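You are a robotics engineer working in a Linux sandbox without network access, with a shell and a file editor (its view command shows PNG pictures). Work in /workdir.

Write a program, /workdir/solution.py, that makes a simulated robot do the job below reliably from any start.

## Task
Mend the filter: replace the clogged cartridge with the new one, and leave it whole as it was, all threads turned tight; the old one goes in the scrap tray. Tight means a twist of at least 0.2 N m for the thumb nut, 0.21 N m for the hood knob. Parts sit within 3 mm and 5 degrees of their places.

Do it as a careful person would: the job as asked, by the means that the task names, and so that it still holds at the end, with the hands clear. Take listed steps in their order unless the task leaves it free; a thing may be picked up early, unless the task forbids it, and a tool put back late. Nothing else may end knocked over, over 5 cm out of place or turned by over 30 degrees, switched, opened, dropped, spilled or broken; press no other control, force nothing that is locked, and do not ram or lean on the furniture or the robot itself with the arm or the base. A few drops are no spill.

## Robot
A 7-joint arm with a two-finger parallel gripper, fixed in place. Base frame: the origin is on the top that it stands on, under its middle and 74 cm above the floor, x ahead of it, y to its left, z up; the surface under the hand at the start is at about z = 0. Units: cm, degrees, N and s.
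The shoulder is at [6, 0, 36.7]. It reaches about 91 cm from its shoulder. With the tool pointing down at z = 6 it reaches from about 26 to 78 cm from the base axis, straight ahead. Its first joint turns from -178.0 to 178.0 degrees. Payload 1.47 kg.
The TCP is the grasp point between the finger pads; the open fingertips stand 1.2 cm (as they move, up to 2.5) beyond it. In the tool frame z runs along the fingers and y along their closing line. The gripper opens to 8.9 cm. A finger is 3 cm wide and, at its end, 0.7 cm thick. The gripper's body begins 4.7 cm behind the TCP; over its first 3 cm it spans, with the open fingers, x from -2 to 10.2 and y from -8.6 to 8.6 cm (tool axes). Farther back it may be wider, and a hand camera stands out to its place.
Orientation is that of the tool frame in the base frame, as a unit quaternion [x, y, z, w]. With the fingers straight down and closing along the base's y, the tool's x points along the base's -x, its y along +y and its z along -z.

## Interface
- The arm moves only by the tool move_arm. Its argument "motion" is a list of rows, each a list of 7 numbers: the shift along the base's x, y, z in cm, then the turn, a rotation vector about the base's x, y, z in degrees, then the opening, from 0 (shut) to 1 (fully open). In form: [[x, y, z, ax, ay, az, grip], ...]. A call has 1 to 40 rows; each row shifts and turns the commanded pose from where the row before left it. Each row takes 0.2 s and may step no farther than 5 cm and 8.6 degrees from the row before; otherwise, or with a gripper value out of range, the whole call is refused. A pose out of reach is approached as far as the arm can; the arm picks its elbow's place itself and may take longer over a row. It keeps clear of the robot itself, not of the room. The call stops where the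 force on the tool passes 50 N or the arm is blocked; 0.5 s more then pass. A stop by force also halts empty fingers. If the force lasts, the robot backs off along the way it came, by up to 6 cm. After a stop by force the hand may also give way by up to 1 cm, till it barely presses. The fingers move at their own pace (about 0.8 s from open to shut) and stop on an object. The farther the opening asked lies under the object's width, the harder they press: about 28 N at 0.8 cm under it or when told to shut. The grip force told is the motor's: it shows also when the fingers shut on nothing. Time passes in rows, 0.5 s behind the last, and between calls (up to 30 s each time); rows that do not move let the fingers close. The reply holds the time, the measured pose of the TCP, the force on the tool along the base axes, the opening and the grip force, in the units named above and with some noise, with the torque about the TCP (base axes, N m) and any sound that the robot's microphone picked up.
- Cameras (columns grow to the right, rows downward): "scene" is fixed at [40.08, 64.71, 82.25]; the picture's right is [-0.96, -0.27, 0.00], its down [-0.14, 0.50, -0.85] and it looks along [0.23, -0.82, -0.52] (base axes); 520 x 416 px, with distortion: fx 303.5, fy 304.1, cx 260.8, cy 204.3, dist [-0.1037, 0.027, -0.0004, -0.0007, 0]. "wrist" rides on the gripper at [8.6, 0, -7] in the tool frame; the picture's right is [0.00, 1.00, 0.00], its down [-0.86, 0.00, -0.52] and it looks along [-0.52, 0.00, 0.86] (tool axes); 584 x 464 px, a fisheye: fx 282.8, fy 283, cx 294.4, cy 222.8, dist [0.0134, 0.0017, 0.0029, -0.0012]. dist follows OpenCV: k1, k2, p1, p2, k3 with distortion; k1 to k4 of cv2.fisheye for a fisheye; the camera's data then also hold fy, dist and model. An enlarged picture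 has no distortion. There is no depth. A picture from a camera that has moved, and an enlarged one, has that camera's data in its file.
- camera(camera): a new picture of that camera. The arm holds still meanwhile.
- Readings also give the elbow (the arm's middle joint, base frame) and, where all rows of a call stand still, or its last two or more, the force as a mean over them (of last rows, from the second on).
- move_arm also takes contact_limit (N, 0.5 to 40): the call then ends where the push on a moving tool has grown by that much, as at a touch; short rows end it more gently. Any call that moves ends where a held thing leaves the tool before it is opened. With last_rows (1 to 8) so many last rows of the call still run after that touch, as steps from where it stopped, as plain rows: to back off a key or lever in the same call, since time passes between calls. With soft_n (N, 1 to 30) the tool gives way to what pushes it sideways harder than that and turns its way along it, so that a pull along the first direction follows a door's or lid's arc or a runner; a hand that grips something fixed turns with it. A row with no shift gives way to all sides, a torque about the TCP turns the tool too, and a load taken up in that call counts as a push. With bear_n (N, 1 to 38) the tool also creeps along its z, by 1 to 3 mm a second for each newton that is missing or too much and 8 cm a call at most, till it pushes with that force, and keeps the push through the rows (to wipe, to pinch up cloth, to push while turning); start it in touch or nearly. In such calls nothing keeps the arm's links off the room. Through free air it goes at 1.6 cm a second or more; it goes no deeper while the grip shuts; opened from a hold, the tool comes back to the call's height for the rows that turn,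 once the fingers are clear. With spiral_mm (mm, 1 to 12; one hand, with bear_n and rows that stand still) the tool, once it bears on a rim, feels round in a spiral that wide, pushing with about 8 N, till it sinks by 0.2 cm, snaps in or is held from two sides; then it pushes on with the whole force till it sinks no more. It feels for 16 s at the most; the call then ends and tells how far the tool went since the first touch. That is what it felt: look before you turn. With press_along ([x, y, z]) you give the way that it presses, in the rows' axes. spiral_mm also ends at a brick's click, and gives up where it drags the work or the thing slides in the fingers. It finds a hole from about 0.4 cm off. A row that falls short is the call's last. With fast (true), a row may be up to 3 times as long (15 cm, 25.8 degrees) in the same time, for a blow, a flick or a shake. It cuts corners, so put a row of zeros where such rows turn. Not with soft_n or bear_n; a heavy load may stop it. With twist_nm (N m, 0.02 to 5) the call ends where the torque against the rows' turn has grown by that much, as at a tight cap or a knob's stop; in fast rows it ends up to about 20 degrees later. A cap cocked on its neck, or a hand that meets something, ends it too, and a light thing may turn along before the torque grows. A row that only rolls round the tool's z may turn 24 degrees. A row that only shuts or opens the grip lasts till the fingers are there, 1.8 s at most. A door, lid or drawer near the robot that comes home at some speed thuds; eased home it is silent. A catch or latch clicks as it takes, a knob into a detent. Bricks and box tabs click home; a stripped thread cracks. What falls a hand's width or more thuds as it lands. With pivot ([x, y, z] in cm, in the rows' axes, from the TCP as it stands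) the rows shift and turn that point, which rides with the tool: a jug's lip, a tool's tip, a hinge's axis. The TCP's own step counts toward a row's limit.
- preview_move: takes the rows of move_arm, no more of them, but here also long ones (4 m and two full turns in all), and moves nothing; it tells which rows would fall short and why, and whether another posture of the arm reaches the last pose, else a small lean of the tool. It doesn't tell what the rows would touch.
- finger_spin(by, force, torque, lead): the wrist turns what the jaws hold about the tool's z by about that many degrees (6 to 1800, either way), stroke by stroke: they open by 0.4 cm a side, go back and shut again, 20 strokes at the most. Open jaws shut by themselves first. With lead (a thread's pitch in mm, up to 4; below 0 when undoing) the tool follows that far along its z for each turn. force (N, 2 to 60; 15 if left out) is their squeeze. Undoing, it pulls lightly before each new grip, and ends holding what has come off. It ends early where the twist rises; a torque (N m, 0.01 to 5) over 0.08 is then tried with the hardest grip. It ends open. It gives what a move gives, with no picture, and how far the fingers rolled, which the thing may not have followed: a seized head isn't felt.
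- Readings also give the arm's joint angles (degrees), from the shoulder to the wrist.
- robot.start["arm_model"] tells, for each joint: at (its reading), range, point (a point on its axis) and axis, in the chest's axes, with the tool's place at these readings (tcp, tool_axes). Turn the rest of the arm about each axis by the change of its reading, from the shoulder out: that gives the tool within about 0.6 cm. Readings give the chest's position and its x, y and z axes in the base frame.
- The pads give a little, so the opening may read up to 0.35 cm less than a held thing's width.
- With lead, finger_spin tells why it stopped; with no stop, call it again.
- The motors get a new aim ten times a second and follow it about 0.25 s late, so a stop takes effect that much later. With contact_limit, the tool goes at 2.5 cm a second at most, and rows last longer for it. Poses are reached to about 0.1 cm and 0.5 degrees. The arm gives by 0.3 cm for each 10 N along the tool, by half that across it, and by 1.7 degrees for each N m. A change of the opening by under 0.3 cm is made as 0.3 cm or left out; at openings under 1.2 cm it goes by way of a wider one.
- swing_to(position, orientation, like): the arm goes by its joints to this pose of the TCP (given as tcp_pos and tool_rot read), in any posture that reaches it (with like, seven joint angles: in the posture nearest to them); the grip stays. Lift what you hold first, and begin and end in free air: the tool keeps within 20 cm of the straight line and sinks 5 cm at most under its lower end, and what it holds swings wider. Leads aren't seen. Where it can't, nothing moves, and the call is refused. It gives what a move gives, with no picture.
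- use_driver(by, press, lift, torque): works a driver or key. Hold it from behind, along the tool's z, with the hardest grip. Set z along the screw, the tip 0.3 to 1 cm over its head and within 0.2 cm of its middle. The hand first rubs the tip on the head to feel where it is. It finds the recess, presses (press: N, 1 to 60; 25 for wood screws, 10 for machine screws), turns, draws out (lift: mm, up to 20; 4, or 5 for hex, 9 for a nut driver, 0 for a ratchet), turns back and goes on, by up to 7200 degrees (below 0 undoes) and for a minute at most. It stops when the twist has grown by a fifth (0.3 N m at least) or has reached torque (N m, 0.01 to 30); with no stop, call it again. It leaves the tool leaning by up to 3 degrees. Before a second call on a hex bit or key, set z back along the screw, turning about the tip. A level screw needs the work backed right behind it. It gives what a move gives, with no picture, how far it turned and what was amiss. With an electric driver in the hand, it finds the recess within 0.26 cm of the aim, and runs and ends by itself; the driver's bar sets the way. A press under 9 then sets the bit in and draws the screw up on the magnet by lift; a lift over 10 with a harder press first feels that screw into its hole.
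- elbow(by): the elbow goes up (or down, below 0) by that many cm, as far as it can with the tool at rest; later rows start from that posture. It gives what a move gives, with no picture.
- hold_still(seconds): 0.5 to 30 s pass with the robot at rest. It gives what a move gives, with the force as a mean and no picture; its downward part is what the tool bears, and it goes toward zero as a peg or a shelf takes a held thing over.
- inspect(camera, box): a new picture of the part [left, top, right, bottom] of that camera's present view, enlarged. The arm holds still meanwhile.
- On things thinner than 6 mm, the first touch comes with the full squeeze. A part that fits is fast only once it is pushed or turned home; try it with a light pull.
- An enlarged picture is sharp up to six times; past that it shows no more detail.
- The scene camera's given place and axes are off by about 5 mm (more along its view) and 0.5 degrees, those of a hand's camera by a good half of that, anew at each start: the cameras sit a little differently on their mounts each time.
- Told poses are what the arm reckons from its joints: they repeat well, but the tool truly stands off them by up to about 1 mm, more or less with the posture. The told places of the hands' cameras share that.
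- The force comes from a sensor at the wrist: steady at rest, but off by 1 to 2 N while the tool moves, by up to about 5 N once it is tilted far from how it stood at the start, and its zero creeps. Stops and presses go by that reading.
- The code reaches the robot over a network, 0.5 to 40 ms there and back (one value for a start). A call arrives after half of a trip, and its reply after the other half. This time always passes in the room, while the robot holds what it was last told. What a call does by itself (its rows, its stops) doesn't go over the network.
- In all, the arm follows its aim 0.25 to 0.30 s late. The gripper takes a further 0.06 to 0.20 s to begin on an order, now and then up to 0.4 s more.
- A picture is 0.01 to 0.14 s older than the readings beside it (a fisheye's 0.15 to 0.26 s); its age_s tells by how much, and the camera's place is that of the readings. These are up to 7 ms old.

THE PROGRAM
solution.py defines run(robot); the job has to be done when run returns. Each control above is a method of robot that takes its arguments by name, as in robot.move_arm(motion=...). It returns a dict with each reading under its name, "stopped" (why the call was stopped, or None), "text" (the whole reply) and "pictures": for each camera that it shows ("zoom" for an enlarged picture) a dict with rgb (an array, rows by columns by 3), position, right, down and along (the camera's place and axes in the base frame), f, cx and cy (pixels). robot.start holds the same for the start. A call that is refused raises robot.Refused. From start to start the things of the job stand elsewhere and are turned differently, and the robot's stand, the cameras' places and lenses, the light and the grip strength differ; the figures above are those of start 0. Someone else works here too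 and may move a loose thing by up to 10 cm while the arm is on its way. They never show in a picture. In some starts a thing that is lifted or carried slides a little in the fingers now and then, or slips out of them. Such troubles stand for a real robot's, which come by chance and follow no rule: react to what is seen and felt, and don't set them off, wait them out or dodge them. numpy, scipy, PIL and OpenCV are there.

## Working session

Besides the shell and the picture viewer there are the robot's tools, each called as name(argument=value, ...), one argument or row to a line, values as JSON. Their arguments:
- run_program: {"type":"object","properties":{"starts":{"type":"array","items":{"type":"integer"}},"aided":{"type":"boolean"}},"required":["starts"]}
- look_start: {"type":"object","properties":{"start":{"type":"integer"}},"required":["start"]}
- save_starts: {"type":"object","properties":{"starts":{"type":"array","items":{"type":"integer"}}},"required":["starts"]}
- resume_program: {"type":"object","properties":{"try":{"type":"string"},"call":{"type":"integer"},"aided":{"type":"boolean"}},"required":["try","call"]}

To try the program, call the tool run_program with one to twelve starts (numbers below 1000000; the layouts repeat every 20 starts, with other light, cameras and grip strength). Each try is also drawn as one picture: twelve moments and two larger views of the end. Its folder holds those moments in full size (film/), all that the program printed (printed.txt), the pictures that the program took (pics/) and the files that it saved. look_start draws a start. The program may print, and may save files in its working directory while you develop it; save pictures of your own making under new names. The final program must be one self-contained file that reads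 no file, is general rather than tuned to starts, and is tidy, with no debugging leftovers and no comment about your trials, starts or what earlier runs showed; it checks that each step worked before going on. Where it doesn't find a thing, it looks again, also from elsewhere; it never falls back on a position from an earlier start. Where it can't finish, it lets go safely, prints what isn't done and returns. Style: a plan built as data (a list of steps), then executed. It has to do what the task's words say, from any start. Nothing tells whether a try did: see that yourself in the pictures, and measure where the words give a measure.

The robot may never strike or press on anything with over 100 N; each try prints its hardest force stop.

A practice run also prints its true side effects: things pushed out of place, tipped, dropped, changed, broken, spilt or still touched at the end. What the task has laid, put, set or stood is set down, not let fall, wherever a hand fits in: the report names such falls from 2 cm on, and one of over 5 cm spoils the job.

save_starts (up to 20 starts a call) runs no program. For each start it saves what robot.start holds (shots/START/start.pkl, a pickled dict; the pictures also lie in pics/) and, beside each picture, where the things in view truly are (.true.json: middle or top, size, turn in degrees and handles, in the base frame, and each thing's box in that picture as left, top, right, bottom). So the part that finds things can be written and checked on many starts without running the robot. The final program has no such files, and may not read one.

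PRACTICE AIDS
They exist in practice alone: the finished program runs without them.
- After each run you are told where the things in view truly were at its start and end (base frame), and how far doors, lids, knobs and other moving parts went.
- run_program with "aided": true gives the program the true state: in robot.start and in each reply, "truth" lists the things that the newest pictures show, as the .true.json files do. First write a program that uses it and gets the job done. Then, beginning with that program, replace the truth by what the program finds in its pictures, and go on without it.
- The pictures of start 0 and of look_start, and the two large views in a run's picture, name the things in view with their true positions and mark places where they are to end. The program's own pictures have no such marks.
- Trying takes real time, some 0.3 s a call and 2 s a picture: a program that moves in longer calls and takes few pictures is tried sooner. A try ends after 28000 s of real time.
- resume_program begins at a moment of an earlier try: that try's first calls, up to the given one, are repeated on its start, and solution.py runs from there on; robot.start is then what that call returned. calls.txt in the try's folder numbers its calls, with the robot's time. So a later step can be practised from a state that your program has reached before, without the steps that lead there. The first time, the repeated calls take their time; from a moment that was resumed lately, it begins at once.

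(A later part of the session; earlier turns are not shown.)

```bash
cd /workdir; cat src/s4.py src/s5.py src/s6.py
```

```text
# ---------------------------------------------------------------- free room

def hand_points(opening):
    """Points on the fingers, the gripper and the camera, in the tool's axes."""
    half, tip = opening / 2, finger_reach(opening)
    points = [[x, side * (half + out), z] for side in (-1, 1) for x in (-1.5, 0, 1.5)
              for out, z in ((-0.4, tip), (0.8, tip), (1.3, tip - 1.5), (2.6, tip - 2.8), (4.2, tip - 5))]
    points += [[x, y, -4.7] for x in (-2, 0, 2.5) for y in np.linspace(-1, 1, 7) * (half + 4.2)]
    points += [[x, y, -4.7] for x in (5, 8, 11) for y in (-2.5, 0, 2.5)]
    return np.concatenate([points, 5.6 * towards(np.arange(0, 360, 30.0)) - 8.3 * UP])


def hand_sag(pitch, opening):
    """How far the hand's lowest point lies under the TCP."""
    return -tool_turn(0, pitch).apply(hand_points(opening))[:, 2].min()


def arm_line(tcp, tool):
    """Points along the middle of the wrist and the forearm, with the elbow up."""
    down = tool.apply(UP)
    flange = tcp - 24.7 * down
    to_elbow = at_height(0.45 * flange, 52) - flange
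    wrist = flange + 7.6 * unit(to_elbow - (to_elbow @ down) * down)
    return np.concatenate([flange + np.outer([12, 6, 0], down), wrist + np.outer([0, 7, 14], unit(to_elbow))])


class Room:
    """The space round the filter, carved free wherever a picture shows bare bench behind it."""
    REACH = 45
    HANGING = 13  # above this height only what stands on something counts

    def __init__(self, middle):
        self.middle = at_height(middle, 0)
        self.voxels = level_grid(self.middle, self.REACH, 1)[:, :, None] + np.arange(30)[:, None] * UP
        self.unseen = np.ones(self.voxels.shape[:3], bool)
        self.distance = None

    def carve(self, view):
        pixels = view.project(self.voxels)
        bench = sample(bare_bench(view, self.middle).astype(np.float32), pixels) > 0.5
        red = sample(likeness(bench_tones(view, self.middle), TRAY_TONE), pixels) > 0.5
        self.free(view.inside(pixels) & (bench | red & (self.voxels[..., 2] > TRAY_RIM)))

    def free(self, voxels):
        self.unseen &= ~voxels
        self.distance = None

    def gaps(self, points):
        """How far points are from whatever may stand there; below 0 inside it."""
        if self.distance is None:
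            solid = self.unseen.copy()
            solid[..., self.HANGING:] = np.logical_and.accumulate(solid[..., self.HANGING - 4:], axis=2)[..., 4:]
            self.distance = ndimage.distance_transform_edt(~solid) - ndimage.distance_transform_edt(solid) + solid
        index = np.moveaxis(points - self.voxels[0, 0, 0], -1, 0)
        return ndimage.map_coordinates(self.distance, index, order=1, mode="nearest")


# ---------------------------------------------------------------- the arm

class Arm:
    """The robot's controls, in terms of place, heading, pitch and the gap between the fingers."""

    def __init__(self, robot):
        self.robot, self.reading = robot, robot.start
        self.level, self.mount = 0.0, None
        self.gap, self.load = FULL_OPENING, None
        self.heading, self.pitch = bearing(self.tool.apply([1, 0, 0])), 0.0
        self.aim, self.turn = self.tcp, self.tool
        self.first_view = self.look()

    @property
    def tcp(self):
        return np.array(self.reading["tcp_pos"], float) - self.level * UP

    @property
    def tool(self):
        return Rotation.from_quat(self.reading["tool_rot"])

    @property
    def twist(self):
        return self.reading["wrist_torque"][2]

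    def set_level(self, rise):
        """Counts heights from a bench that lies so much higher than thought."""
        self.level += rise
        self.aim = self.aim - rise * UP

    def swing(self, to, heading):
        """Goes to a place in free air and takes the posture with the elbow up."""
        azimuth = bearing(to)
        try:
            self.reading = self.robot.swing_to(position=(to + self.level * UP).tolist(),
                                               orientation=tool_turn(heading).as_quat().tolist(),
                                               like=[azimuth, 0, 0, 120, 0, 60, azimuth - heading])
        except self.robot.Refused:
            self.go(to, heading)
        self.aim, self.turn, self.heading, self.pitch = to, tool_turn(heading), heading, 0.0
        if self.reading["stopped"]:
            self.aim, self.turn = self.tcp, self.tool
            raise Trouble("the arm was stopped on its way")

    def relax(self, limit=50):
        """Brings the elbow back up if the third joint has wandered past a limit."""
        if abs(self.reading["joint angles"][2]) > limit:
            self.rise(SURVEY)
            self.go(pitch=0.0)
            self.swing(self.aim, self.heading)
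            self.check_load()

    def rows(self, to, heading, pitch, step):
        shift, roll, nod = to - self.aim, heading - self.heading, pitch - self.pitch
        only_rolls = np.linalg.norm(shift) < abs(roll) / 1000 and pitch == self.pitch == 0
        count = max(1, int(np.ceil(max(np.linalg.norm(shift) / step, np.hypot(roll, nod) / (23 if only_rolls else 8)))))
        turns = [self.turn] + [tool_turn(self.heading + roll * k / count, self.pitch + nod * k / count)
                               for k in range(count + 1)]
        spins = [(after * before.inv()).as_rotvec(degrees=True) for before, after in zip(turns, turns[1:])]
        straighten = [[0, 0, 0, *spins[0]]] if np.linalg.norm(spins[0]) > 0.05 else []
        return straighten + [[*(shift / count), *spin] for spin in spins[1:]]

    def motion(self, rows):
        return [[float(value) for value in (*row, np.clip(self.gap / FULL_OPENING, 0, 1))] for row in rows]

    def send(self, rows, **limits):
        """Runs rows of shifts and turns. Returns why they fell short, if they did."""
        motion = self.motion(rows)
        for first in range(0, len(motion), 40):
            self.reading = self.robot.move_arm(motion=motion[first:first + 40], **limits)
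            if self.reading["stopped"] or "out of reach" in self.reading["text"]:
                return self.reading["stopped"] or "out of reach"
        return None

    def goal(self, to, heading, pitch):
        """Place, heading and pitch, each as it is now unless given."""
        return (self.aim if to is None else np.array(to, float), self.heading if heading is None else heading,
                self.pitch if pitch is None else pitch)

    def move(self, to=None, heading=None, pitch=None, gap=None, step=3.5, rest=0, **limits):
        """Moves in a straight line. Returns whether a limit ended the move early."""
        to, heading, pitch = self.goal(to, heading, pitch)
        self.gap = self.gap if gap is None else gap
        stopped = self.send(self.rows(to, heading, pitch, step) + [[0] * 6] * rest, **limits)
        if not stopped:
            self.aim, self.turn, self.heading, self.pitch = to, tool_turn(heading, pitch), heading, pitch
        elif "row's line" in stopped:
            way = unit(to - self.aim)
            self.aim = self.aim + way * np.dot(self.tcp - self.aim, way)
            self.turn = tool_turn(self.heading, self.pitch)
        else:
            self.take_over((self.heading + heading) / 2)
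        self.check_load()
        return bool(stopped)

    def take_over(self, near_heading):
        """Goes on from the measured pose, as the robot does after a stop."""
        self.aim, self.turn = self.tcp, self.tool
        ahead = self.tool.apply([1, 0, 0])
        self.heading = near_heading + wrap(bearing(ahead) - near_heading)
        pitch = 90 - lean(ahead)
        self.pitch = pitch if abs(pitch) > 3 else 0.0

    def check_load(self):
        lost = "left the tool" in (self.reading["stopped"] or "") or self.reading["finger_force"] < 4
        if self.load and lost:
            self.load = None
            raise Slipped

    def go(self, to=None, heading=None, pitch=None, gap=None, step=3.5, rest=0):
        """Moves through free air, and goes on by touch if stopped. After rows of rest it makes up what it missed by."""
        goal = self.goal(to, heading, pitch)
        self.move(*goal, gap, step, rest)
        if self.reading["stopped"]:
            self.move(*goal, step=0.5, contact_limit=8)
        if self.reading["stopped"]:
            raise Trouble("the arm was stopped on its way")
        for tolerance in (0.06, 0.1) if rest else ():
            if np.linalg.norm(self.tcp - self.aim) > tolerance:
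                place, self.aim = self.aim, self.tcp
                self.move(place, rest=rest)

    def reaches(self, to, heading, pitch):
        """Whether the arm could go over a place, tilt the hand there and come down."""
        over = within_reach(at_height(to, self.aim[2]))
        nod = (tool_turn(heading, pitch) * tool_turn(heading, self.pitch).inv()).as_rotvec(degrees=True)
        rows = [[*(over - self.aim), 0, 0, heading - self.heading], [0, 0, 0, *nod], [*(to - over), 0, 0, 0]]
        return "short" not in self.robot.preview_move(motion=self.motion(rows))["text"]

    def rise(self, z):
        if self.aim[2] < z - 0.05:
            self.go(at_height(self.aim, z))

    def bear(self, force, spiral=None):
        """Presses along the fingers; with a spiral, feels round for the way in."""
        self.send([[0] * 6] * 3, bear_n=force, **({"spiral_mm": spiral} if spiral else {}))
        self.take_over(self.heading)
        self.check_load()

    def grip(self, width, hard=False):
        """Shuts the fingers on something. Returns whether it has that width."""
        self.move(gap=0.0 if hard else width - 0.3)
        return self.reading["finger_force"] > 4 and -0.55 < self.reading["opening"] - width < 0.2

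    def clasp(self, width):
        """Shuts the fingers on something that may turn between them. Returns whether it is at most so wide."""
        self.move(gap=0.0)
        found = self.reading["opening"]
        return 1 < found < width + 0.15 and self.grip(found + 0.1)

    def release(self, gap):
        self.load = None
        self.move(gap=min(gap, FULL_OPENING))

    def release_moving(self, gap, shift):
        """Opens the fingers in the middle of a steady move."""
        rows = [[*(shift / 6), 0, 0, 0]] * 3
        holding = self.motion(rows)
        self.load, self.gap = None, gap
        self.reading = self.robot.move_arm(motion=holding + self.motion(rows))
        self.take_over(self.heading)

    def wait(self, seconds):
        self.reading = self.robot.hold_still(seconds=seconds)

    def view(self, picture):
        return View(picture, self.level, (self.tcp, self.tool, self.reading["opening"]), self.mount)

    def look(self):
        return self.view(self.robot.camera(camera="wrist")["pictures"]["wrist"])

    def look_from_afar(self):
        return View(self.robot.camera(camera="scene")["pictures"]["scene"], self.level)

    def zoom(self, point, radius):
        """An enlarged view of the hand camera round a point."""
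        first = self.first_view
        same = first.tcp + (first.tool * self.tool.inv()).apply(point - self.tcp)
        size = np.array(first.rgb.shape[1::-1])
        half = np.clip(radius * first.scale(same), 49, size[1] / 2 - 1)
        middle = np.clip(first.project(same), half, size - half)
        box = [int(value) for value in (*(middle - half), *(middle + half))]
        return self.view(self.robot.inspect(camera="wrist", box=box)["pictures"]["zoom"])


# ---------------------------------------------------------------- the workplace

@dataclass(frozen=True)
class Grasp:
    """A way to take a part, and what it is good for: to "use" the part, to "turn" it over or just to "move" it."""
    tcp: np.ndarray
    heading: float
    width: float
    purpose: str = "use"
    pitch: float = 0.0
    turn: float = 0.0   # about the closing line

    @property
    def opening(self):
        return min(self.width + 1.2, FULL_OPENING)

    def likeness(self, other):
        return np.exp(-(np.linalg.norm(self.tcp - other.tcp) / 1.5) ** 2 - ((self.pitch - other.pitch) / 15) ** 2
                      - (wrap(self.heading - other.heading, 180) / 25) ** 2)


def headings(place):
    """The headings that the wrist allows over a place."""
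    return bearing(place) + np.arange(-150, 151, 10.0)


def kept_clear(tcp, pose, heading, pitch, width):
    """A place of the TCP, drawn back along the fingers till the hand stays over what the part rests on."""
    down = tool_turn(heading, pitch).apply(UP)
    lowest = pose.middle[2] - pose.sag + 0.15 + hand_sag(pitch, width)
    return tcp + down * max(lowest - tcp[2], 0) / down[2]


def turning_grasps(pose):
    """Grasps round a fallen part's waist, with the hand tilted against the turn."""
    tilt, width, azimuth = lean(pose.axis), 2 * pose.part.radius, bearing(pose.middle)
    turn = tilt if tilt < 140 or pose.part is DISC else tilt - 100
    pitch = -float(np.clip(turn - 70, 0, 33))
    for heading in headings(pose.middle) if tilt > 168 else [azimuth + wrap(bearing(pose.axis) - azimuth)]:
        ahead, _, down = tool_turn(heading, pitch).as_matrix().T
        tcp = kept_clear(pose.waist - 1.2 * down + (0.5 if tilt < 110 else 0) * ahead, pose, heading, pitch, width)
        if abs(heading - azimuth) <= 150:
            yield Grasp(tcp, heading, width, "turn", pitch, turn)


def moving_grasps(pose):
    """Grasps that only take a part out of a corner, each with a penalty for its awkwardness."""
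    for heading, pitch in product(headings(pose.middle), (0.0, 35.0)):
        _, side, down = tool_turn(heading, pitch).as_matrix().T
        left, right, endwise = pose.extent(side), pose.extent(-side), abs(side @ pose.axis)
        width, middle = left + right, at_height(pose.middle + side * (left - right) / 2, pose.waist[2])
        if width > FULL_OPENING - 1.2:
            continue
        for depth, offset in product((1.3, 0.3) + ((-0.6,) if endwise > 0.9 else ()), (-1, 0, 1)):
            tcp = middle + offset * towards(heading) - down * (finger_reach(width) - depth)
            penalty = 10 + 30 * endwise * np.sqrt(1 - endwise ** 2) + 6 * abs(offset) + 4 * (1.3 - depth) + pitch / 5
            yield penalty, Grasp(kept_clear(tcp, pose, heading, pitch, width), heading, width, "move", pitch)


def righting_grasps(pose):
    """The turning grasps toward either end that a part can stand on."""
    ends = [pose, pose.flipped] if pose.part in (OLD, NEW) and lean(pose.axis) > 60 else [pose]
    return [grasp for end in ends for grasp in turning_grasps(end)]


def grasps(pose):
    """The ways to take a loose part, each with a penalty."""
    part = pose.part
    if pose.upright:
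        best = [(-10, Grasp(pose.foot + part.hold * UP, heading, part.width)) for heading in headings(pose.middle)]
    else:
        best = [(0, grasp) for grasp in righting_grasps(pose)]
    return best + list(moving_grasps(pose))


class Bench:
    """What is known of the things on the bench, and where the hand has room among them."""

    def __init__(self, axis):
        self.axis, self.room = axis, Room(axis)
        self.stack = [OLD, DISC, NUT, HOOD, KNOB]
        self.loose = {}
        self.tray = None
        self.tone = None

    def note(self, view):
        self.room.carve(view)
        points = bench_points(view, self.axis)
        if view.tool is not None and len(points) > 200:
            self.tone = np.median(view.read(tones(view), points), axis=0)

    def unmap_known(self):
        """Takes the filter, the tray and the loose parts out of the map of unknown things."""
        voxels = self.room.voxels
        self.room.free((self.gaps(voxels, None) < 1.2) | (self.tray_margin(voxels) > 0) & (voxels[..., 2] < 6))

    def on_rod(self, pose):
        return apart(pose.middle, self.axis) < 0.7 and lean(pose.axis) < 15 and pose.foot[2] < ROD_TOP + 0.2

    def tray_margin(self, points):
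        """How far inside the tray's rim points are."""
        middle, half, angle = self.tray
        local = (points - middle) @ towards(np.array([angle, angle + 90.0])).T
        return (half - np.abs(local)).min(axis=-1)

    def in_tray(self, part):
        pose = self.loose.get(part)
        return pose is not None and self.tray_margin(pose.middle) > part.radius - 0.5 and pose.middle[2] < TRAY_RIM + 1

    def floor(self, point):
        return TRAY_FLOOR if self.tray_margin(point) > 0 else 0.0

    def gaps(self, points, skip):
        """How far points are from the filter, the tray's rim and the loose parts other than one."""
        solids = [(self.axis, 5.2, 0.8), (self.axis, 3.4, 3.8), (self.axis, 0.4, ROD_TOP)]
        solids += [(self.axis, part.radius, part.seat + part.height) for part in self.stack if part is not skip]
        for part, pose in self.loose.items():
            if part is not skip:
                spread = part.radius if lean(pose.axis) < 20 else np.hypot(part.radius, part.height / 2)
                solids.append((pose.middle, spread, pose.middle[2] + pose.sag))
        z = points[..., 2]
        offsets = [(apart(points, middle) - radius, z - top) for middle, radius, top in solids]
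        offsets.append((np.abs(self.tray_margin(points)) - 0.4, z - TRAY_RIM))
        return np.min([np.hypot(np.maximum(out, 0), np.maximum(over, 0)) + np.minimum(np.maximum(out, over), 0)
                       for out, over in offsets], axis=0)

    def crowding(self, tcp, heading, opening, skip, pitch=0.0):
        """0 where the hand has ample room and the wrist is at ease; over 10 where it may well touch something."""
        tool = tool_turn(heading, pitch)
        points = tcp + tool.apply(hand_points(opening))
        known = np.maximum(1.5 - self.gaps(points, skip), 0) ** 3
        unknown = np.maximum(2.0 - self.room.gaps(points), 0) ** 3
        line = arm_line(tcp, tool)
        forearm = np.maximum(7.5 - self.gaps(line, skip), 0) ** 2 + 0.3 * np.maximum(8 - self.room.gaps(line), 0) ** 2
        roll, stretch = abs(heading - bearing(tcp)), max(apart(line[2], BASE) - REACH[1], 0)
        return 4 * known.sum() + 0.3 * unknown.sum() + forearm.sum() + (roll / 110) ** 4 + 50 * stretch ** 2

    def screening(self, middle, heading, part):
        """How much stands between a part and the camera of a hand above it."""
        sight = middle + np.arange(2, 14)[:, None] * unit(8.6 * towards(heading) + 15 * UP)
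        return (np.maximum(part.radius - self.gaps(sight, part), 0) ** 2).sum()

    def best_heading(self, tcp, opening, part, liked):
        """The heading with most room for the hand and a free view of the part in it."""
        middle = tcp - (part.hold - part.height / 2) * UP
        return min(headings(tcp), key=lambda h: self.crowding(tcp, h, opening, part) + abs(h - liked) / 300
                   + 3 * self.screening(middle, h, part))

    def viewing_heading(self, middle, part, liked, avoided):
        """The heading with the freest view of a part from above, well apart from the avoided ones."""
        above = middle + (part.height / 2 + HOVER) * UP
        allowed = [h for h in headings(middle) if all(abs(wrap(h - other)) > 65 for other in avoided)]
        return min(allowed, key=lambda h: min(self.crowding(above, h, FULL_OPENING, None), 20) + abs(h - liked) / 300
                   + 3 * self.screening(middle, h, part))

    def cramp(self, grasp, part):
        return self.crowding(grasp.tcp, grasp.heading, grasp.opening, part, grasp.pitch)

    def ranked_grasps(self, pose, liked, failed):
        """The ways to take a loose part that have room: the best first, and those like one that has failed last."""
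        ways = [(penalty + self.cramp(grasp, pose.part) + 40 * sum(map(grasp.likeness, failed))
                 + abs(grasp.heading - liked) / 300, grasp) for penalty, grasp in grasps(pose)]
        return [grasp for cost, grasp in sorted(ways, key=lambda way: way[0]) if cost < 300]

    def supports(self, pose):
        """Whether a part can be at rest in a pose: on the ground, or on or against the filter."""
        lowest = pose.middle[2] - pose.sag
        return lowest > -0.35 and (lowest < 0.8 or apart(pose.middle, self.axis) < 6 + pose.part.radius)

    def free_spots(self, part, view, near, far):
        """Places round the filter where a view shows bare bench for a part, each with a rating of its room."""
        spots = (self.axis + np.arange(near, far, 1.5)[:, None, None] * towards(np.arange(0, 360, 10.0))).reshape(-1, 3)
        spots = spots[np.abs(apart(spots, BASE) - 51) < 20]
        patch = level_grid(np.zeros(3), part.radius + 2.5, 0.5).reshape(-1, 3)
        patch = spots[:, None] + patch[apart(patch, np.zeros(3)) <= part.radius + 2.5]
        bare = view.read(bare_bench(view, self.axis).astype(np.float32), patch) * view.shows(patch)
        spots = spots[bare.mean(axis=1) > 0.985]
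        cost = 0.15 * apart(spots, self.axis) + 0.1 * np.maximum(9 - self.room.gaps(spots + 8 * UP), 0) ** 2
        cost += 0.3 * np.maximum(self.tray_margin(spots) + 4 + part.radius, 0) ** 2
        for other, pose in self.loose.items():
            if other is not part:
                wanted = 11.0 if HOOD in (part, other) else 8.0
                cost += 0.5 * np.maximum(wanted - apart(spots, pose.middle), 0) ** 2
                way = self.axis + np.linspace(0, 1, 12)[:, None, None] * (spots - self.axis)
                cost += 0.3 * np.maximum(part.radius + other.radius + 1 - apart(way, pose.middle).min(axis=0), 0) ** 2
        return [(cost[i], spots[i]) for i in np.argsort(cost)]

    def parking(self, part, view, liked):
        """A place and a heading to set a part down with, or None."""
        options, opening = [], part.width + 1.6
        for cost, spot in self.free_spots(part, view, 10.5, 24)[:12]:
            tcp = spot + part.hold * UP
            heading = self.best_heading(tcp, opening, part, liked)
            options.append((cost + self.crowding(tcp, heading, opening, part), spot, heading))
        return min(options, key=lambda option: option[0])[1:] if options else None

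    def tilted_places(self, held, view, height, pitch, opening):
        """Places of the TCP and headings for setting down a part that is held askew, the roomiest first.

        held is its pose from the TCP at heading 0. A part that will not stand yet needs room for the next grasp.
        Far from the base, a steeply tilted hand keeps the last joint off its end."""
        part, options = held.part, []
        spots = [(cost + max(60 - apart(spot, BASE), 0) * (pitch > 40), at_height(spot, height))
                 for cost, spot in self.free_spots(part, view, 12, 28)]
        for cost, tcp in sorted(spots, key=lambda spot: spot[0])[:120]:
            for heading in bearing(tcp) + np.array([-100, -80, -60, 60, 80, 100] + [-30, 0, 30] * (pitch < 20)):
                hand = 2 * self.crowding(tcp, heading, opening, part, pitch)
                if cost + hand < 25:
                    left = held.moved(tcp, np.radians(heading) * UP, BASE)
                    then = [self.cramp(grasp, part) for grasp in righting_grasps(left)] if lean(left.axis) > 45 else [0]
                    options.append((cost + hand + 2 * min(then + [20]), tcp, heading))
        return [option[1:] for option in sorted(options, key=lambda option: option[0])]

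    def headroom(self, points):
        """How far places are from the wall and other tall things."""
        return self.room.gaps(points * [1, 1, 0] + 25 * UP)

    def plausible(self, part, points, tried):
        """From 0 to 1, whether a part's middle can be at these points; less so where it was looked for in vain."""
        z, from_axis = points[..., 2], apart(points, self.axis)
        resting = (z < part.size + 1.5) + 0.7 * (from_axis < 4 + part.radius)
        in_the_open = self.room.gaps(points * [1, 1, 0] + 9 * UP) > 0.5
        rating = np.minimum(resting, 1) * np.where(in_the_open | (from_axis < 8), 1, 0.25) * (1 - 0.01 * z)
        taken = [(pose.middle, other.radius + 0.5) for other, pose in self.loose.items() if other is not part]
        for middle, radius in taken + [(guess, 2.5) for guess in tried]:
            rating *= np.where(apart(points, middle) < radius, 0.3, 1)
        in_reach = (apart(points, BASE) > REACH[0] - 8) & (apart(points, BASE) < REACH[1] + 12)
        return rating * in_reach * (self.headroom(points) > 2)
```

```bash
cd /workdir; sed -n 1,340p src/s7.py
```

```text
# ---------------------------------------------------------------- the job

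class Job:
    """The steps of the repair."""

    def __init__(self, robot):
        self.arm = Arm(robot)
        self.bench = None
        self.vent_turn = self.label = self.taken_from = None

    @property
    def axis(self):
        return self.bench.axis

    @property
    def azimuth(self):
        return bearing(self.axis)

    # ------------------------------------------------ getting to know the place

    def find_filter(self):
        arm = self.arm
        views = [arm.look_from_afar(), arm.first_view]
        for azimuth in (0, -40, 40, -80, 80, None):
            for guess in hood_guesses(views):
                top = self.hood_below(guess)
                if top is not None and self.measure_filter(top):
                    self.bench.note(View(views[0].picture, arm.level))
                    return
            if azimuth is not None:
                arm.rise(SURVEY + 2)
                arm.swing(50 * towards(azimuth) + 40 * UP, azimuth)
                arm.go(rest=2)
                views = [arm.look_from_afar(), arm.look()]
        raise Trouble("the filter was not found")

    def hood_below(self, guess):
        """The middle of the hood's top, seen from high over a guessed place; or None."""
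        arm = self.arm
        arm.rise(SURVEY + 2)
        arm.swing(at_height(guess, SURVEY + 2), bearing(guess))
        arm.go(gap=FULL_OPENING, rest=2)
        ring = vents(arm.zoom(guess, 7.5), guess, reach=4.5)
        return ring[0] if ring and len(ring[1]) >= 7 else None

    def measure_filter(self, top):
        """Feels the knob's height, then measures the hand camera's mount and the filter's axis on the vents."""
        arm, azimuth = self.arm, bearing(top)
        touch = KNOB.seat + KNOB.height + finger_reach(0)
        arm.go(at_height(top, touch + 3), gap=0.0)
        if not arm.move(at_height(top, touch - 2), step=0.2, contact_limit=3):
            return False
        arm.set_level(arm.tcp[2] - touch + 0.03)
        arm.rise(HOOD_TOP + HOVER)
        sightings = []
        for roll, over in ((0, HOVER), (100, HOVER), (50, 4.5), (20, 14), (-50, 4.5), (-100, HOVER)):
            arm.go(heading=azimuth + roll, gap=FULL_OPENING)
            arm.go(top + over * UP, rest=2)
            view = arm.zoom(top, 4)
            ring = vents(view, top)
            if ring:
                sightings.append((view, ring))
        result = calibrate(sightings, top) if len(sightings) >= 4 else None
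        if result:
            arm.mount, axis, self.vent_turn = result
            self.bench = Bench(axis)
        return bool(result)

    def circle(self, middle):
        """Takes the camera round a place, high up, and pauses on three sides of it."""
        arm, azimuth = self.arm, bearing(middle)
        middle = towards(azimuth) * np.clip(apart(middle, BASE), 34, 66)
        arm.rise(SURVEY)
        arm.relax()
        for roll in sorted((-110, 0, 110), reverse=bool(arm.heading > azimuth)):
            arm.go(at_height(middle + 5 * towards(azimuth + roll), SURVEY), azimuth + roll, 0.0, FULL_OPENING, rest=2)
            yield

    def overview(self):
        view = self.arm.look()
        self.bench.note(view)
        return view

    def label_view(self):
        return self.arm.zoom(at_height(self.axis, 9), 6)

    def survey(self):
        """Maps the bench, finds the tray and the new cartridge, and notes how the hood's label faces."""
        wide, close = zip(*[(self.overview(), self.label_view()) for _ in self.circle(self.axis)])
        self.label = label_band(close, at_height(self.axis, HOOD.seat))
        self.find_tray(wide)
        self.search(NEW, self.axis, wide)
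        self.bench.unmap_known()

    def surroundings(self, middle):
        """The middles of the areas to look over for something that was last near a place."""
        yield middle
        if apart(self.axis, middle) > 8:
            yield self.axis
        for place in self.axis + 20 * towards(self.azimuth + np.array([90, -90, 0, 180])):
            if self.bench.headroom(place[None])[0] > 8:
                yield place

    def find_tray(self, views):
        tray = tray_outline(views, self.axis)
        for middle in self.surroundings(self.axis):
            tray = tray or tray_outline([self.overview() for _ in self.circle(middle)], middle)
        if not tray:
            raise Trouble("the scrap tray was not found")
        self.bench.tray = tray

    # ------------------------------------------------ finding parts

    def travel(self, to, heading, gap=None):
        """Goes over everything to a place and down to it. Returns whether the way down was free."""
        arm = self.arm
        if apart(arm.aim, to) > 1.5 or abs(arm.heading - heading) > 5 or arm.pitch:
            way = zip(np.linspace(arm.aim, to, 8), np.linspace(arm.heading, heading, 8))
            narrow = any(self.bench.crowding(at_height(p, TRAVEL), h, FULL_OPENING, None) > 15 for p, h in way)
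            z = max(SURVEY if narrow else TRAVEL, to[2])
            arm.rise(z)
            arm.relax()
            arm.go(at_height(to, max(z, min(arm.aim[2], z + 4))), heading, 0.0, gap)
        if to[2] < min(arm.aim[2] - 1, TRAVEL - 2) and arm.move(to, heading, gap=gap, step=0.5, contact_limit=6):
            arm.rise(TRAVEL)
            return False
        arm.go(to, heading, gap=gap, rest=2)
        return True

    def over_filter(self, z, heading=None, gap=None):
        if heading is None:
            heading = self.azimuth + np.clip(self.arm.heading - self.azimuth, -90, 90)
        if not self.travel(at_height(self.axis, z), heading, gap):
            raise Trouble("something is in the way over the filter")

    def hover(self, place, heading, opening):
        """Brings the hand to a place, or as near above it as there is room."""
        place = within_reach(place)
        while place[2] < SURVEY and self.bench.crowding(place, heading, opening, None) > 8:
            place[2] += 2
        self.travel(place, heading, opening)
        self.arm.go(rest=1)

    def close_view(self, part, middle, heading, lowest=0.0):
        """An enlarged view of a place from above it."""
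        place = middle + (part.height / 2 + HOVER) * UP
        place += max(lowest - place[2], 0) * (UP + 0.3 * towards(heading))
        self.hover(place, heading, min(part.width + 2, FULL_OPENING))
        return self.arm.zoom(middle, 1.3 * part.size + 2.2)

    def seen_standing(self, part, guess):
        """The part's pose, if it is seen standing near a place with the hand turned as it would grip there."""
        pose = Pose.standing(part, at_height(guess, self.bench.floor(guess)))
        heading = self.bench.best_heading(pose.foot + part.hold * UP, part.width + 1.6, part, self.arm.heading)
        view = self.close_view(part, pose.middle, heading)
        if part is HOOD:
            found = fit_vents(pose, view, LEVEL, reach=2.0)
            return found and found[0]
        pose, share, _ = fit_shifted(pose, view, LEVEL, 1.5)
        if part.drums[1:] and fit_shifted(pose.flipped, view, LEVEL, 1.0)[1] > share:
            return None
        return pose if share > 0.7 and has_colour(view, pose, self.bench.tone) else None

    def seen_anyhow(self, part, guess, lowest=0.0):
        """The part's pose, if views from two sides show it near a guessed middle, whichever way up."""
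        arm, bench, sure = self.arm, self.bench, 0.45 if part is HOOD else 0.58
        for attempt in range(3):
            views = []
            for anew in (attempt, True):
                heading = bench.viewing_heading(guess, part, arm.heading, [arm.heading] if anew else [])
                views.append(self.close_view(part, guess, heading, lowest))
            pose, match = recognise(part, guess, views, bench.floor(guess))
            if match < sure - 0.22 or not any(has_colour(view, pose, bench.tone) for view in views):
                return None
            if match > sure - 0.03 * attempt and bench.supports(pose) and np.linalg.norm(pose.middle - guess) < 2:
                return self.right_way_round(pose)
            if pose.middle[2] > 0 and np.linalg.norm(pose.middle - guess) < 3 + part.size:
                guess = pose.middle
        return None

    def right_way_round(self, pose):
        """Tells the ends of a plain drum apart: the hood's top has the vents, and a cartridge's ends are alike."""
        if pose.part.drums[1:]:
            return pose
        pose = pose.flipped if pose.axis[2] < 0 else pose
        if pose.part is not HOOD:
            return pose
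        for end in (pose, pose.flipped):
            if lean(end.axis) > 120:
                return end
            place = at_height(end.top + 6 * end.axis, end.middle[2] + end.sag + HOVER)
            roll = np.clip(wrap(bearing(end.axis) - bearing(place)), -150, 150)
            self.hover(place, self.arm.heading if end.upright else bearing(place) + roll, FULL_OPENING)
            found = fit_vents(end, self.arm.zoom(end.top, 4.5), np.eye(3))
            if found:
                return found[0] if end.upright else end
        return pose

    def seen_on_rod(self, part):
        """The part's pose if it is on the rod, at whatever height."""
        self.over_filter(max(part.seat + part.height + HOVER, ROD_TOP + 4), gap=FULL_OPENING)
        middle = (part.seat + ROD_TOP) / 2 if part.height < 3 else part.seat + 0.8
        pose = Pose.standing(part, at_height(self.axis, middle))
        view = self.arm.zoom(pose.top, part.radius + 2.4)
        pose, share, _ = fit_shifted(pose, view, UP[None], middle - part.seat + 0.3)
        if part is HOOD:
            found = fit_vents(pose, view, UP[None], LEVEL)
            return found and found[0]
        pose, share, _ = snap(pose, [Edges(view)], np.eye(3))
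        return pose if share > 0.62 and has_colour(view, pose, self.bench.tone) and self.bench.on_rod(pose) else None

    def search(self, part, near, views=None):
        """Looks for a loose part, first round a place and then farther off, and notes where it is."""
        bench, tried = self.bench, []
        bench.loose.pop(part, None)
        for middle in self.surroundings(near):
            views = views or [self.overview() for _ in self.circle(middle)]
            for guess in colour_spots(views, part, middle, lambda points: bench.plausible(part, points, tried)):
                pose = self.seen_anyhow(part, guess, TRAVEL)
                if pose:
                    bench.loose[part] = pose
                    return pose
                tried.append(guess)
            views = None
        raise Trouble(f"the {part.name} was not found")

    def locate(self, part):
        """Looks at a loose part where it was last seen, and searches if it is gone."""
        bench = self.bench
        for _ in range(2):
            last = bench.loose[part]
            stood = last.upright and abs(last.foot[2] - bench.floor(last.foot)) < 0.4
            pose = stood and self.seen_standing(part, last.middle) or self.seen_anyhow(part, last.middle)
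            bench.loose[part] = pose or self.search(part, last.middle)
            if pose:
                break
        return bench.loose[part]

    def recover(self, part):
        """Finds a part that has slipped out of the fingers."""
        arm, bench = self.arm, self.bench
        print(f"The {part.name} slipped out of the fingers; looking for it.")
        last = arm.tcp
        arm.wait(2)
        arm.rise(TRAVEL)
        if part in bench.stack:
            bench.stack.remove(part)
        pose = apart(last, self.axis) < 3 and self.seen_on_rod(part) or self.search(part, last)
        if bench.on_rod(pose):
            bench.loose.pop(part, None)
            bench.stack.append(part)

    # ------------------------------------------------ taking hold

    def reach_for(self, part, grasp, hard=False):
        """Lowers the open fingers round a part and shuts them. Returns whether they hold it."""
        arm = self.arm
        above = at_height(grasp.tcp, TRAVEL if grasp.pitch else arm.aim[2])
        if not self.travel(within_reach(above) if grasp.pitch else above, grasp.heading, grasp.opening):
            return False
        if grasp.pitch:
            arm.go(pitch=grasp.pitch)
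            arm.go(above, rest=2)
        arm.move(grasp.tcp, step=0.5, contact_limit=5)
        down = arm.tcp[2] < grasp.tcp[2] + 0.35
        if down and (arm.clasp(grasp.width) if grasp.purpose == "move" else arm.grip(grasp.width, hard)):
            arm.load, self.taken_from = part, grasp
            return True
        arm.release(grasp.opening)
        arm.rise(above[2])
        return False

    def grip_on_rod(self, part, heading, hard=False):
        """Takes hold of the top part of the filter. Returns the height of its foot."""
        for _ in range(3):
            self.over_filter(max(part.seat + part.height + HOVER, ROD_TOP + 4), heading, FULL_OPENING)
            pose = self.seen_on_rod(part)
            if pose:
                foot = part.seat if pose.foot[2] < part.seat + 0.25 else pose.foot[2]
                if self.reach_for(part, Grasp(at_height(self.axis, foot + part.hold), heading, part.width), hard):
                    return foot
            heading -= 25 * np.sign(heading - self.azimuth + 1e-6)
        raise Trouble(f"the {part.name} could not be gripped on the filter")

    def wind_back(self, part, heading, hard=False):
        """Lets go of a part on its thread, turns the hand back and grips again."""
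        arm = self.arm
        arm.release(part.width + 1.0)
        arm.go(heading=heading)
        arm.load = part if arm.grip(part.width, hard) else None
        if not arm.load:
            raise Slipped

    def unscrew(self, part):
        """Undoes a part by half turns, until a light pull lifts it."""
        arm = self.arm
        foot = self.grip_on_rod(part, self.azimuth - 90, hard=True)
        for stroke in range(26):
            foot = min(foot + part.pitch / 2, ROD_TOP)
            tcp = at_height(self.axis, foot + part.hold)
            arm.move(tcp, self.azimuth + 90)
            if foot > part.seat + 0.42:
                arm.grip(part.width)
                if not arm.move(tcp + 0.7 * UP, step=0.12, contact_limit=5):
                    return
                arm.move(tcp)
            self.wind_back(part, self.azimuth - 90, hard=stroke % 14 == 0)
        raise Trouble(f"the {part.name} does not come off")

    def fetch(self, part, heading):
        """Ends with the part upright in the fingers and lifted clear, wherever it was."""
        arm, bench = self.arm, self.bench
        if part in bench.stack:
            if part.pitch:
                self.unscrew(part)
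            else:
                self.grip_on_rod(part, heading)
            if arm.move(at_height(self.axis, CARRY + part.hold), step=0.5, contact_limit=15):
                raise Trouble(f"the {part.name} is stuck on the rod")
            bench.stack.remove(part)
            return
        failed = []
        for _ in range(12):
            pose = self.locate(part)
            grasp = next((grasp for grasp in bench.ranked_grasps(pose, arm.heading, failed)
                          if not grasp.pitch or arm.reaches(grasp.tcp, grasp.heading, grasp.pitch)), None)
            if grasp is None:
                break
            if not self.reach_for(part, grasp):
                failed.append(grasp)
                continue
            del bench.loose[part]
            arm.rise(CARRY + part.hold)
            if grasp.purpose == "use":
                return
            self.turn_over(pose, grasp)
        raise Trouble(f"the {part.name} could not be picked up upright")

    def turn_over(self, pose, grasp):
        """Puts a fallen part that is now held on a free place, turned as far toward upright as the grasp allows."""
```

```bash
cd /workdir; sed -n 341,660p src/s7.py; cat dev/tail.py; cat dev/drop.py
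```

```text
        arm, bench, part = self.arm, self.bench, pose.part
        pitch = min(grasp.pitch + grasp.turn, 70)
        nod = tool_turn(0, pitch) * tool_turn(grasp.heading, grasp.pitch).inv()
        held = pose.moved(-grasp.tcp).moved(0, nod.as_rotvec(), BASE)
        lowest = hand_sag(pitch, grasp.width) + 0.1
        height = max(held.sag - held.middle[2], lowest)
        blocked = [self.axis]
        for view in self.lookouts():
            places = [(tcp, heading) for tcp, heading in bench.tilted_places(held, view, height, pitch, grasp.opening)
                      if apart(blocked, tcp).min() > 8]
            tcp, heading = next((place for place in places[:20] if arm.reaches(*place, pitch)), (None, None))
            if tcp is None:
                continue
            arm.go(at_height(tcp, arm.aim[2]), heading)
            arm.relax(15)
            arm.go(at_height(tcp, TRAVEL), pitch=pitch, rest=2)
            arm.move(at_height(tcp, max(height - 0.8, lowest)), step=0.4, contact_limit=3)
            if arm.tcp[2] < height + 1.2:
                self.let_settle(part, grasp)
                return
            blocked.append(tcp)
        raise Trouble(f"there is no room to turn the {part.name} over")

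    def let_settle(self, part, grasp):
        """Lets go of a part that rests on the bench. The disc, on its edge, is drawn back so that it tips onto its foot."""
        arm = self.arm
        if grasp.turn > 150:
            arm.release_moving(grasp.opening + 1, -6 * towards(arm.heading))
        else:
            arm.release(grasp.opening + 1)
        self.bench.loose[part] = Pose.standing(part, at_height(arm.tcp + arm.tool.apply(1.5 * UP), 0))
        arm.rise(TRAVEL)
        arm.go(pitch=0.0)

    # ------------------------------------------------ putting down

    def set_down(self, part, foot, heading):
        """Lowers the held part till it rests, and lets go. Returns False if something was in the way."""
        arm = self.arm
        tcp, high = foot + part.hold * UP, arm.aim[2]
        arm.go(at_height(tcp, high), heading)
        if arm.move(tcp + 1.5 * UP, step=0.5, contact_limit=6) or not arm.move(tcp - UP, step=0.3, contact_limit=3):
            arm.go(at_height(tcp, high), rest=2)
            return False
        arm.release(part.width + 1.6)
        self.bench.loose[part] = Pose.standing(part, foot)
        arm.go(foot + (part.height + HOVER) * UP)
        return True

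    def lookouts(self):
        """Views of the bench from over the filter, one after the other as they are needed."""
        for roll in (0, -80, 80):
            self.over_filter(SURVEY - 2, self.azimuth + np.clip(self.arm.heading - self.azimuth + roll, -90, 90))
            yield self.overview()

    def choose_parking(self, part):
        for view in self.lookouts():
            choice = self.bench.parking(part, view, self.azimuth + (60 if part.pitch else 0))
            if choice:
                return choice
        raise Trouble(f"there is no free place for the {part.name}")

    def park(self, part, choice):
        for _ in range(4):
            if self.set_down(part, *choice):
                return
            choice = self.choose_parking(part)
        raise Trouble(f"the {part.name} could not be set down")

    def take_off(self, part):
        """Takes the top part off the filter and stands it on the bench."""
        bench = self.bench
        for _ in range(6):
            try:
                choice = self.choose_parking(part)
                self.fetch(part, self.azimuth + np.clip(choice[1] - self.azimuth, -90, 90))
                self.park(part, choice)
                self.locate(part)
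            except Slipped:
                self.recover(part)
            pose = bench.loose.get(part)
            if pose and pose.upright and pose.foot[2] < 0.3 and apart(pose.middle, self.axis) > 8.5:
                return
        raise Trouble(f"the {part.name} could not be set aside")

    def tray_spot(self):
        """The place in the tray nearest its middle that the arm reaches with ease."""
        spots = level_grid(self.bench.tray[0], 5, 0.25).reshape(-1, 3)
        spots = spots[self.bench.tray_margin(spots) > OLD.radius + 1.3]
        radius = apart(spots, BASE)
        strain = np.maximum(REACH[0] + 1.5 - radius, 0) + np.maximum(radius - REACH[1] + 1.5, 0)
        return at_height(spots[np.argmin(10 * strain + apart(spots, self.bench.tray[0]))], TRAY_FLOOR)

    def scrap(self, part):
        """Takes the top part off the filter and stands it in the scrap tray."""
        arm, bench = self.arm, self.bench
        for _ in range(6):
            try:
                if not arm.load:
                    self.over_filter(SURVEY - 2, gap=FULL_OPENING)
                    self.find_tray([self.overview()])
                    self.fetch(part, arm.heading)
                spot = self.tray_spot()
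                heading = bench.best_heading(spot + part.hold * UP, part.width + 1.6, part, arm.heading)
                arm.go(at_height(spot, arm.aim[2]), heading, rest=2)
                view = arm.look()
                bench.tray = tray_outline([view], spot) or bench.tray
                if bench.tray_margin(spot) < part.radius + 0.8 or not self.set_down(part, spot, heading):
                    continue
                self.locate(part)
                arm.go(at_height(arm.aim, TRAVEL + 4), rest=2)
                self.find_tray([self.overview()])
                if bench.in_tray(part):
                    return
            except Slipped:
                self.recover(part)
            except Trouble:
                if arm.load or not bench.in_tray(part):
                    raise
                return
        raise Trouble(f"the {part.name} is not in the scrap tray")

    # ------------------------------------------------ putting on

    def in_hand(self, part):
        """Where the held part's foot is from the TCP, and by how much its top leans toward the camera."""
        arm = self.arm
        ahead, side, down = arm.tool.as_matrix().T
        pose = Pose(part, arm.tcp + down * (part.hold - part.height / 2), -down)
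        view = arm.zoom(pose.top - pose.axis * min(part.height / 2, 2), part.radius + 1.6)
        arm.go()
        slid, share, _ = fit_shifted(pose.moved(0.3 * down), view, down[None], 0.8)
        if part is HOOD:
            found = fit_vents(slid, view, np.eye(3), [side])
            pose = found[0] if found else pose
            if lean(pose.axis) < 2.2:
                pose = Pose.standing(part, at_height(arm.tcp, pose.foot[2]))
        elif share > 0.4:
            free, better, _ = fit_shifted(slid, view, np.array([ahead, down]), 0.8, [side])
            pose = free if better > share + 0.35 and better > 0.6 else slid
        tilt = np.degrees(np.arcsin(pose.axis @ ahead))
        return arm.tool.inv().apply(pose.foot - arm.tcp), tilt if abs(tilt) > 1.5 else 0.0

    def lower_onto_rod(self, part, heading):
        """Brings the held part over the rod and lowers it till it rests. Returns how far the TCP is from its foot."""
        arm = self.arm
        arm.go(at_height(self.axis, CARRY + part.hold), heading, rest=2)
        foot, tilt = self.in_hand(part)
        offset = -tool_turn(heading, tilt).apply(foot)
        arm.go(at_height(self.axis, CARRY) + offset, pitch=tilt)
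        if not arm.move(at_height(self.axis, part.seat - 0.8) + offset, step=0.5, contact_limit=6):
            raise Trouble(f"the {part.name} met nothing on its way down")
        return offset

    def work_down(self, part, offset, depth):
        """Presses a part that has caught on an edge, feeling for the way in, till its foot is at a depth."""
        arm = self.arm
        for spiral in (None, 3, 5, 5):
            if arm.tcp[2] - offset[2] < depth:
                return True
            arm.grip(part.width, hard=True)
            arm.bear(8, spiral)
            arm.move(at_height(arm.aim, part.seat - 0.8 + offset[2]), step=0.4, contact_limit=3)
        return arm.tcp[2] - offset[2] < depth

    def put_on(self, part):
        """Puts a loose part on the filter and sees that it is down on its seat, or on the start of its thread."""
        arm, bench = self.arm, self.bench
        depth = part.seat + (1.0 if part.pitch else 0.3)
        for attempt in range(7):
            try:
                if not arm.load:
                    self.fetch(part, self.azimuth + 45 * (-1) ** attempt)
                heading = self.azimuth + (90 if part.pitch else np.clip(arm.heading - self.azimuth, -90, 90))
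                offset = self.lower_onto_rod(part, heading)
                if not self.work_down(part, offset, depth):
                    arm.grip(part.width)
                    arm.go(at_height(arm.aim, CARRY + offset[2]), step=1.0)
                    continue
                bench.stack.append(part)
                if part.pitch and not self.screw_on(part):
                    continue
                arm.release(part.width + 1.6)
            except Slipped:
                self.recover(part)
            if part in bench.stack:
                pose = self.seen_on_rod(part)
                if pose and pose.foot[2] < part.seat + 0.3:
                    return
                if not pose:
                    self.recover(part)
        raise Trouble(f"the {part.name} does not go down to its seat")

    def screw_on(self, part):
        """Runs a part down its thread by half turns. Returns whether it got to where the twist rises."""
        arm = self.arm
        tcp = arm.aim
        for stroke in range(20):
            tcp = at_height(tcp, max(tcp[2] - part.pitch / 2, part.seat + part.hold - 0.05))
            if arm.move(tcp, self.azimuth - 90, twist_nm=0.12) and stroke >= 7:
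                return True
            self.wind_back(part, self.azimuth + 90)
            tcp = at_height(self.axis, tcp[2])
        arm.release(part.width + 1.6)
        return False

    def tighten(self, part):
        """Turns a part on in small steps, till the wrist has felt well over the twist asked for three times."""
        arm, felt = self.arm, [0.0] * 3
        for enough in (1.4, 1.3, 1.15):
            zero = arm.twist
            self.grip_on_rod(part, self.azimuth + 80, hard=True)
            while arm.heading > self.azimuth - 80 and sorted(felt)[-3] < 1.4 * part.tight:
                arm.move(heading=arm.heading - 3)
                felt.append(arm.twist - zero)
            arm.release(part.width + 1.6)
            arm.rise(TRAVEL)
            if sorted(felt)[-3] >= enough * part.tight:
                return
        raise Trouble(f"the {part.name} took only {sorted(felt)[-3]:.2f} N m")

    def hood_error(self, error=None):
        """How far the seated hood is turned from where it was; the label tells that where it is not yet known."""
        arm = self.arm
        if error is None:
            label = label_band([self.label_view() for _ in self.circle(self.axis)], at_height(self.axis, HOOD.seat))
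        self.over_filter(HOOD_TOP + HOVER, gap=FULL_OPENING)
        view = arm.zoom(at_height(self.axis, HOOD_TOP), 4)
        found = fit_vents(Pose.standing(HOOD, at_height(self.axis, HOOD.seat)), view, np.eye(3))
        if not found:
            raise Trouble("the hood's vents are not to be seen")
        turn = found[1] - self.vent_turn
        return label_turn(self.label, label, turn) if error is None else error + wrap(turn - error, 30)

    def align_hood(self, error=None):
        """Turns the hood so that its label faces as it did."""
        arm, error = self.arm, self.hood_error(error)
        for attempt in range(6):
            if abs(error) < 2:
                return
            turn = -np.clip(error, -150, 150)
            self.grip_on_rod(HOOD, self.azimuth - turn / 2 + 4 * attempt)
            arm.move(heading=arm.heading + turn, twist_nm=0.4)
            arm.release(FULL_OPENING)
            error = self.hood_error(error + turn)
        print(f"The hood is left turned by {error:.0f} degrees.")

    def check_hood(self):
        """Slackens the knob and starts over if tightening it has dragged the hood round."""
        for _ in range(2):
            error = self.hood_error(0.0)
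            if abs(error) < 4:
                return
            self.grip_on_rod(KNOB, self.azimuth - 40, hard=True)
            self.arm.move(heading=self.azimuth + 40)
            self.arm.release(FULL_OPENING)
            self.align_hood(error)
            self.tighten(KNOB)

    # ------------------------------------------------ ending

    def withdraw(self):
        """Sets down whatever is still held and takes the hand clear."""
        arm = self.arm
        if arm.load:
            grasp = self.taken_from
            if apart(arm.aim, grasp.tcp) > 1:
                arm.rise(TRAVEL + 2)
                arm.go(at_height(grasp.tcp, arm.aim[2]), grasp.heading, grasp.pitch)
            arm.move(at_height(arm.aim, grasp.tcp[2]), step=0.4, contact_limit=4)
        arm.release(arm.reading["opening"] + 1.6)
        arm.rise(SURVEY)


PLAN = [
    ("find the filter", Job.find_filter),
    ("find the scrap tray and the new cartridge", Job.survey),
    ("take off the hood knob", Job.take_off, KNOB),
    ("take off the hood", Job.take_off, HOOD),
    ("take off the thumb nut", Job.take_off, NUT),
    ("take off the clamp disc", Job.take_off, DISC),
    ("put the clogged cartridge in the scrap tray", Job.scrap, OLD),
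    ("put on the new cartridge", Job.put_on, NEW),
    ("put on the clamp disc", Job.put_on, DISC),
    ("screw on the thumb nut", Job.put_on, NUT),
    ("tighten the thumb nut", Job.tighten, NUT),
    ("put on the hood", Job.put_on, HOOD),
    ("turn the hood as it was", Job.align_hood),
    ("screw on the hood knob", Job.put_on, KNOB),
    ("tighten the hood knob", Job.tighten, KNOB),
    ("see that the hood has stayed in place", Job.check_hood),
]


def run(robot):
    job = Job(robot)
    for number, (name, step, *arguments) in enumerate(PLAN):
        try:
            step(job, *arguments)
        except (Trouble, Slipped, robot.Refused) as reason:
            print(f"Stopped: {str(reason) or 'a part slipped'}. Not done: " + "; ".join(rest[0] for rest in PLAN[number:]))
            break
        print("Done:", name)
    try:
        job.withdraw()
    except (Trouble, Slipped, robot.Refused):
        print("The hand could not be taken clear.")

# ======== dev tail
import pickle as _pk, builtins as _b, traceback as _tb, time as _t
np.set_printoptions(suppress=True)
_f=open('dbg.txt','w'); _REC=[]
def dbg(*a): _b.print(*a,file=_f,flush=True)
def print(*a):
    dbg('##',*a)
    if not str(a[0]).startswith('Done'): _b.print(*a)
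def _pack(r):
    r=dict(r)
    if r.get('pictures'): r['pictures']={k:{**p,'rgb':cv2.imencode('.png',p['rgb'])[1]} for k,p in r['pictures'].items()}
    return r
def _fmt(x):
    if isinstance(x,Pose): return '%s@%s lean %.0f/%.0f'%(x.part.name[-6:],np.round(x.foot,2),lean(x.axis),bearing(x.axis))
    if isinstance(x,Grasp): return 'grasp %s h%.0f w%.1f p%.0f turn%.0f'%(np.round(x.tcp,1),x.heading,x.width,x.pitch,x.turn)
    if isinstance(x,Part): return x.name
    if isinstance(x,np.ndarray): return str(np.round(x,2)) if x.size<8 else 'arr'
    if isinstance(x,(float,np.floating)): return '%.2f'%x
    if isinstance(x,(tuple,list)): return '('+', '.join(map(_fmt,x))+')'
    if isinstance(x,(View,Edges,Job,Arm,Bench)) or callable(x): return '.'
    return str(x)[:60]
_depth=[0]
def _trace(fn):
    def g(*a,**k):
        dbg('  '*_depth[0]+'>',fn.__name__,*[_fmt(x) for x in a if _fmt(x)!='.']); _depth[0]+=1
        try: r=fn(*a,**k)
        finally: _depth[0]-=1
        if r is not None: dbg('  '*_depth[0]+'<',fn.__name__,_fmt(r))
        return r
    g.__name__=fn.__name__
    return g
def _brief(fn):
    def g(*a,**k):
        r=fn(*a,**k); dbg('  '*_depth[0]+'=',fn.__name__,_fmt(r)); return r
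    return g
for _n in 'fit_shifted recognise fit_vents calibrate colour_spots tray_outline has_colour label_turn hood_guesses'.split(): globals()[_n]=_brief(globals()[_n])
Bench.parking=_brief(Bench.parking)
for _n,_v in list(vars(Job).items()):
    if callable(_v) and _n not in ('__init__','circle','overview','label_view','surroundings','lookouts','travel','over_filter','wind_back'): setattr(Job,_n,_trace(_v))
class _Rob:
    def __init__(s,r): s._r=r; s.start=r.start; s.Refused=r.Refused; _REC.append(('start',{},_pack(r.start))); s.n=0
    def __getattr__(s,name):
        fn=getattr(s._r,name)
        def call(**k):
            s.n+=1
            try: r=fn(**k)
            except s.Refused as e: _REC.append((name,k,str(e))); dbg('REFUSED',name,e); raise
            _REC.append((name,k,_pack(r)))
            if name in ('move_arm','swing_to'):
                x=Rotation.from_quat(r['tool_rot']).apply([1,0,0])
                heard=[l for l in r['text'].split('\n') if 'heard' in l or 'short' in l]
                dbg('  '*_depth[0]+'.',s.n,'t%.0f'%r['clock'],r['tcp_pos'],'h%.0f p%.1f'%(bearing(x),90-lean(x)),'F',r['wrist_force'],'Tz',r['wrist_torque'][2],'o',r['opening'],r['finger_force'],*[f'{a}={b}' for a,b in k.items() if a not in('motion','position','orientation','like')],(r['stopped'] or '')[:50],*[h[:80] for h in heard])
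            elif name=='preview_move': dbg('  '*_depth[0]+'.',s.n,name,r['text'][:90])
            elif name!='hold_still': dbg('  '*_depth[0]+'.',s.n,name)
            if r.get('truth') and r.get('pictures'):
                for t in r['truth']:
                    if 'tilt' in t and t['name']!='leaflet':
                        key=(t['centre'],t['tilt'])
                        if _T.get(t['name'])!=key: dbg('  '*_depth[0]+'   TRUTH',t['name'],t['centre'],'yaw',t['yaw'],'tilt',t['tilt'])
                        _T[t['name']]=key
            return r
        return call
_T={}; _V=[]
_zoom=Arm.zoom
def _z(self,point,radius):
    import sys
    v=_zoom(self,point,radius); fr=sys._getframe(1); who=fr.f_code.co_name; job=fr.f_locals.get('self'); part=fr.f_locals.get('part')
    _V.append(dict(who=who,part=part and part.name,call=len(_REC)-1,level=self.level,mount=self.mount,hand=(v.tcp,v.tool.as_quat(),v.opening),point=point,axis=job.bench.axis if getattr(job,'bench',None) else None,tone=job.bench.tone if getattr(job,'bench',None) else None))
    return v
Arm.zoom=_z
_run=run
def run(robot):
    rob=_Rob(robot)
    try: _run(rob)
    except Exception: _b.print(_tb.format_exc()[-900:]); dbg(_tb.format_exc())
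    finally: _pk.dump(_REC,open('rec.pkl','wb')); _pk.dump(_V,open('zooms.pkl','wb'))

# ======== dev: deliberate drops to practise the recovery
def _drop(job,part,rng):
    arm,bench=job.arm,job.bench
    try:
        job.fetch(part,arm.heading)
        to=job.axis+rng.uniform(3,13)*towards(bearing(arm.aim-job.axis)+rng.uniform(-40,40))
        low=3 if part.height>3 else 8
        arm.go(at_height(to,CARRY+part.hold)); arm.go(pitch=float(np.clip(rng.normal(0,18),-30,45)))
        if part.height>3 and apart(to,job.axis)>9: arm.go(at_height(to,rng.uniform(6,14)+part.hold))
        arm.release(FULL_OPENING); arm.wait(1); arm.rise(TRAVEL); arm.go(pitch=0.0)
    except Slipped: pass
    job.recover(part)
    for _ in range(4):
        try:
            c=job.choose_parking(part); job.fetch(part,arm.heading); job.park(part,c); return job.locate(part)
        except Slipped: job.recover(part)
def _drops(job):
    rng=np.random.default_rng(int(abs(job.axis[0]*1e4))%100000)
    for part in DROPS:
        t0=_T0[0]=job.arm.reading['clock']; dbg('@@ drop',part.name)
        try: p=_drop(job,part,rng); print('ok',part.name.split()[-1],round(job.arm.reading['clock']-t0),end=None) if 0 else dbg('@@ ok',part.name,round(job.arm.reading['clock']-t0))
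        except Trouble as e:
            print('FAILED',part.name,e); dbg('@@ FAILED',part.name,e)
            _T0[0]=1e9; job.withdraw(); job.arm.go(pitch=0.0)
_print=print
def print(*a): dbg('##',*a) if 'slipped' in str(a[0]) else _print(*a)
DROPS=[NUT,DISC,KNOB,NEW,HOOD]
PLAN=PLAN[:6]+[('drops',_drops)]

_T0=[1e9]
_lk=Arm.look
def _lk2(self):
    if self.reading['clock']>_T0[0]+900: raise Trouble('practice time-out')
    return _lk(self)
Arm.look=_lk2
```

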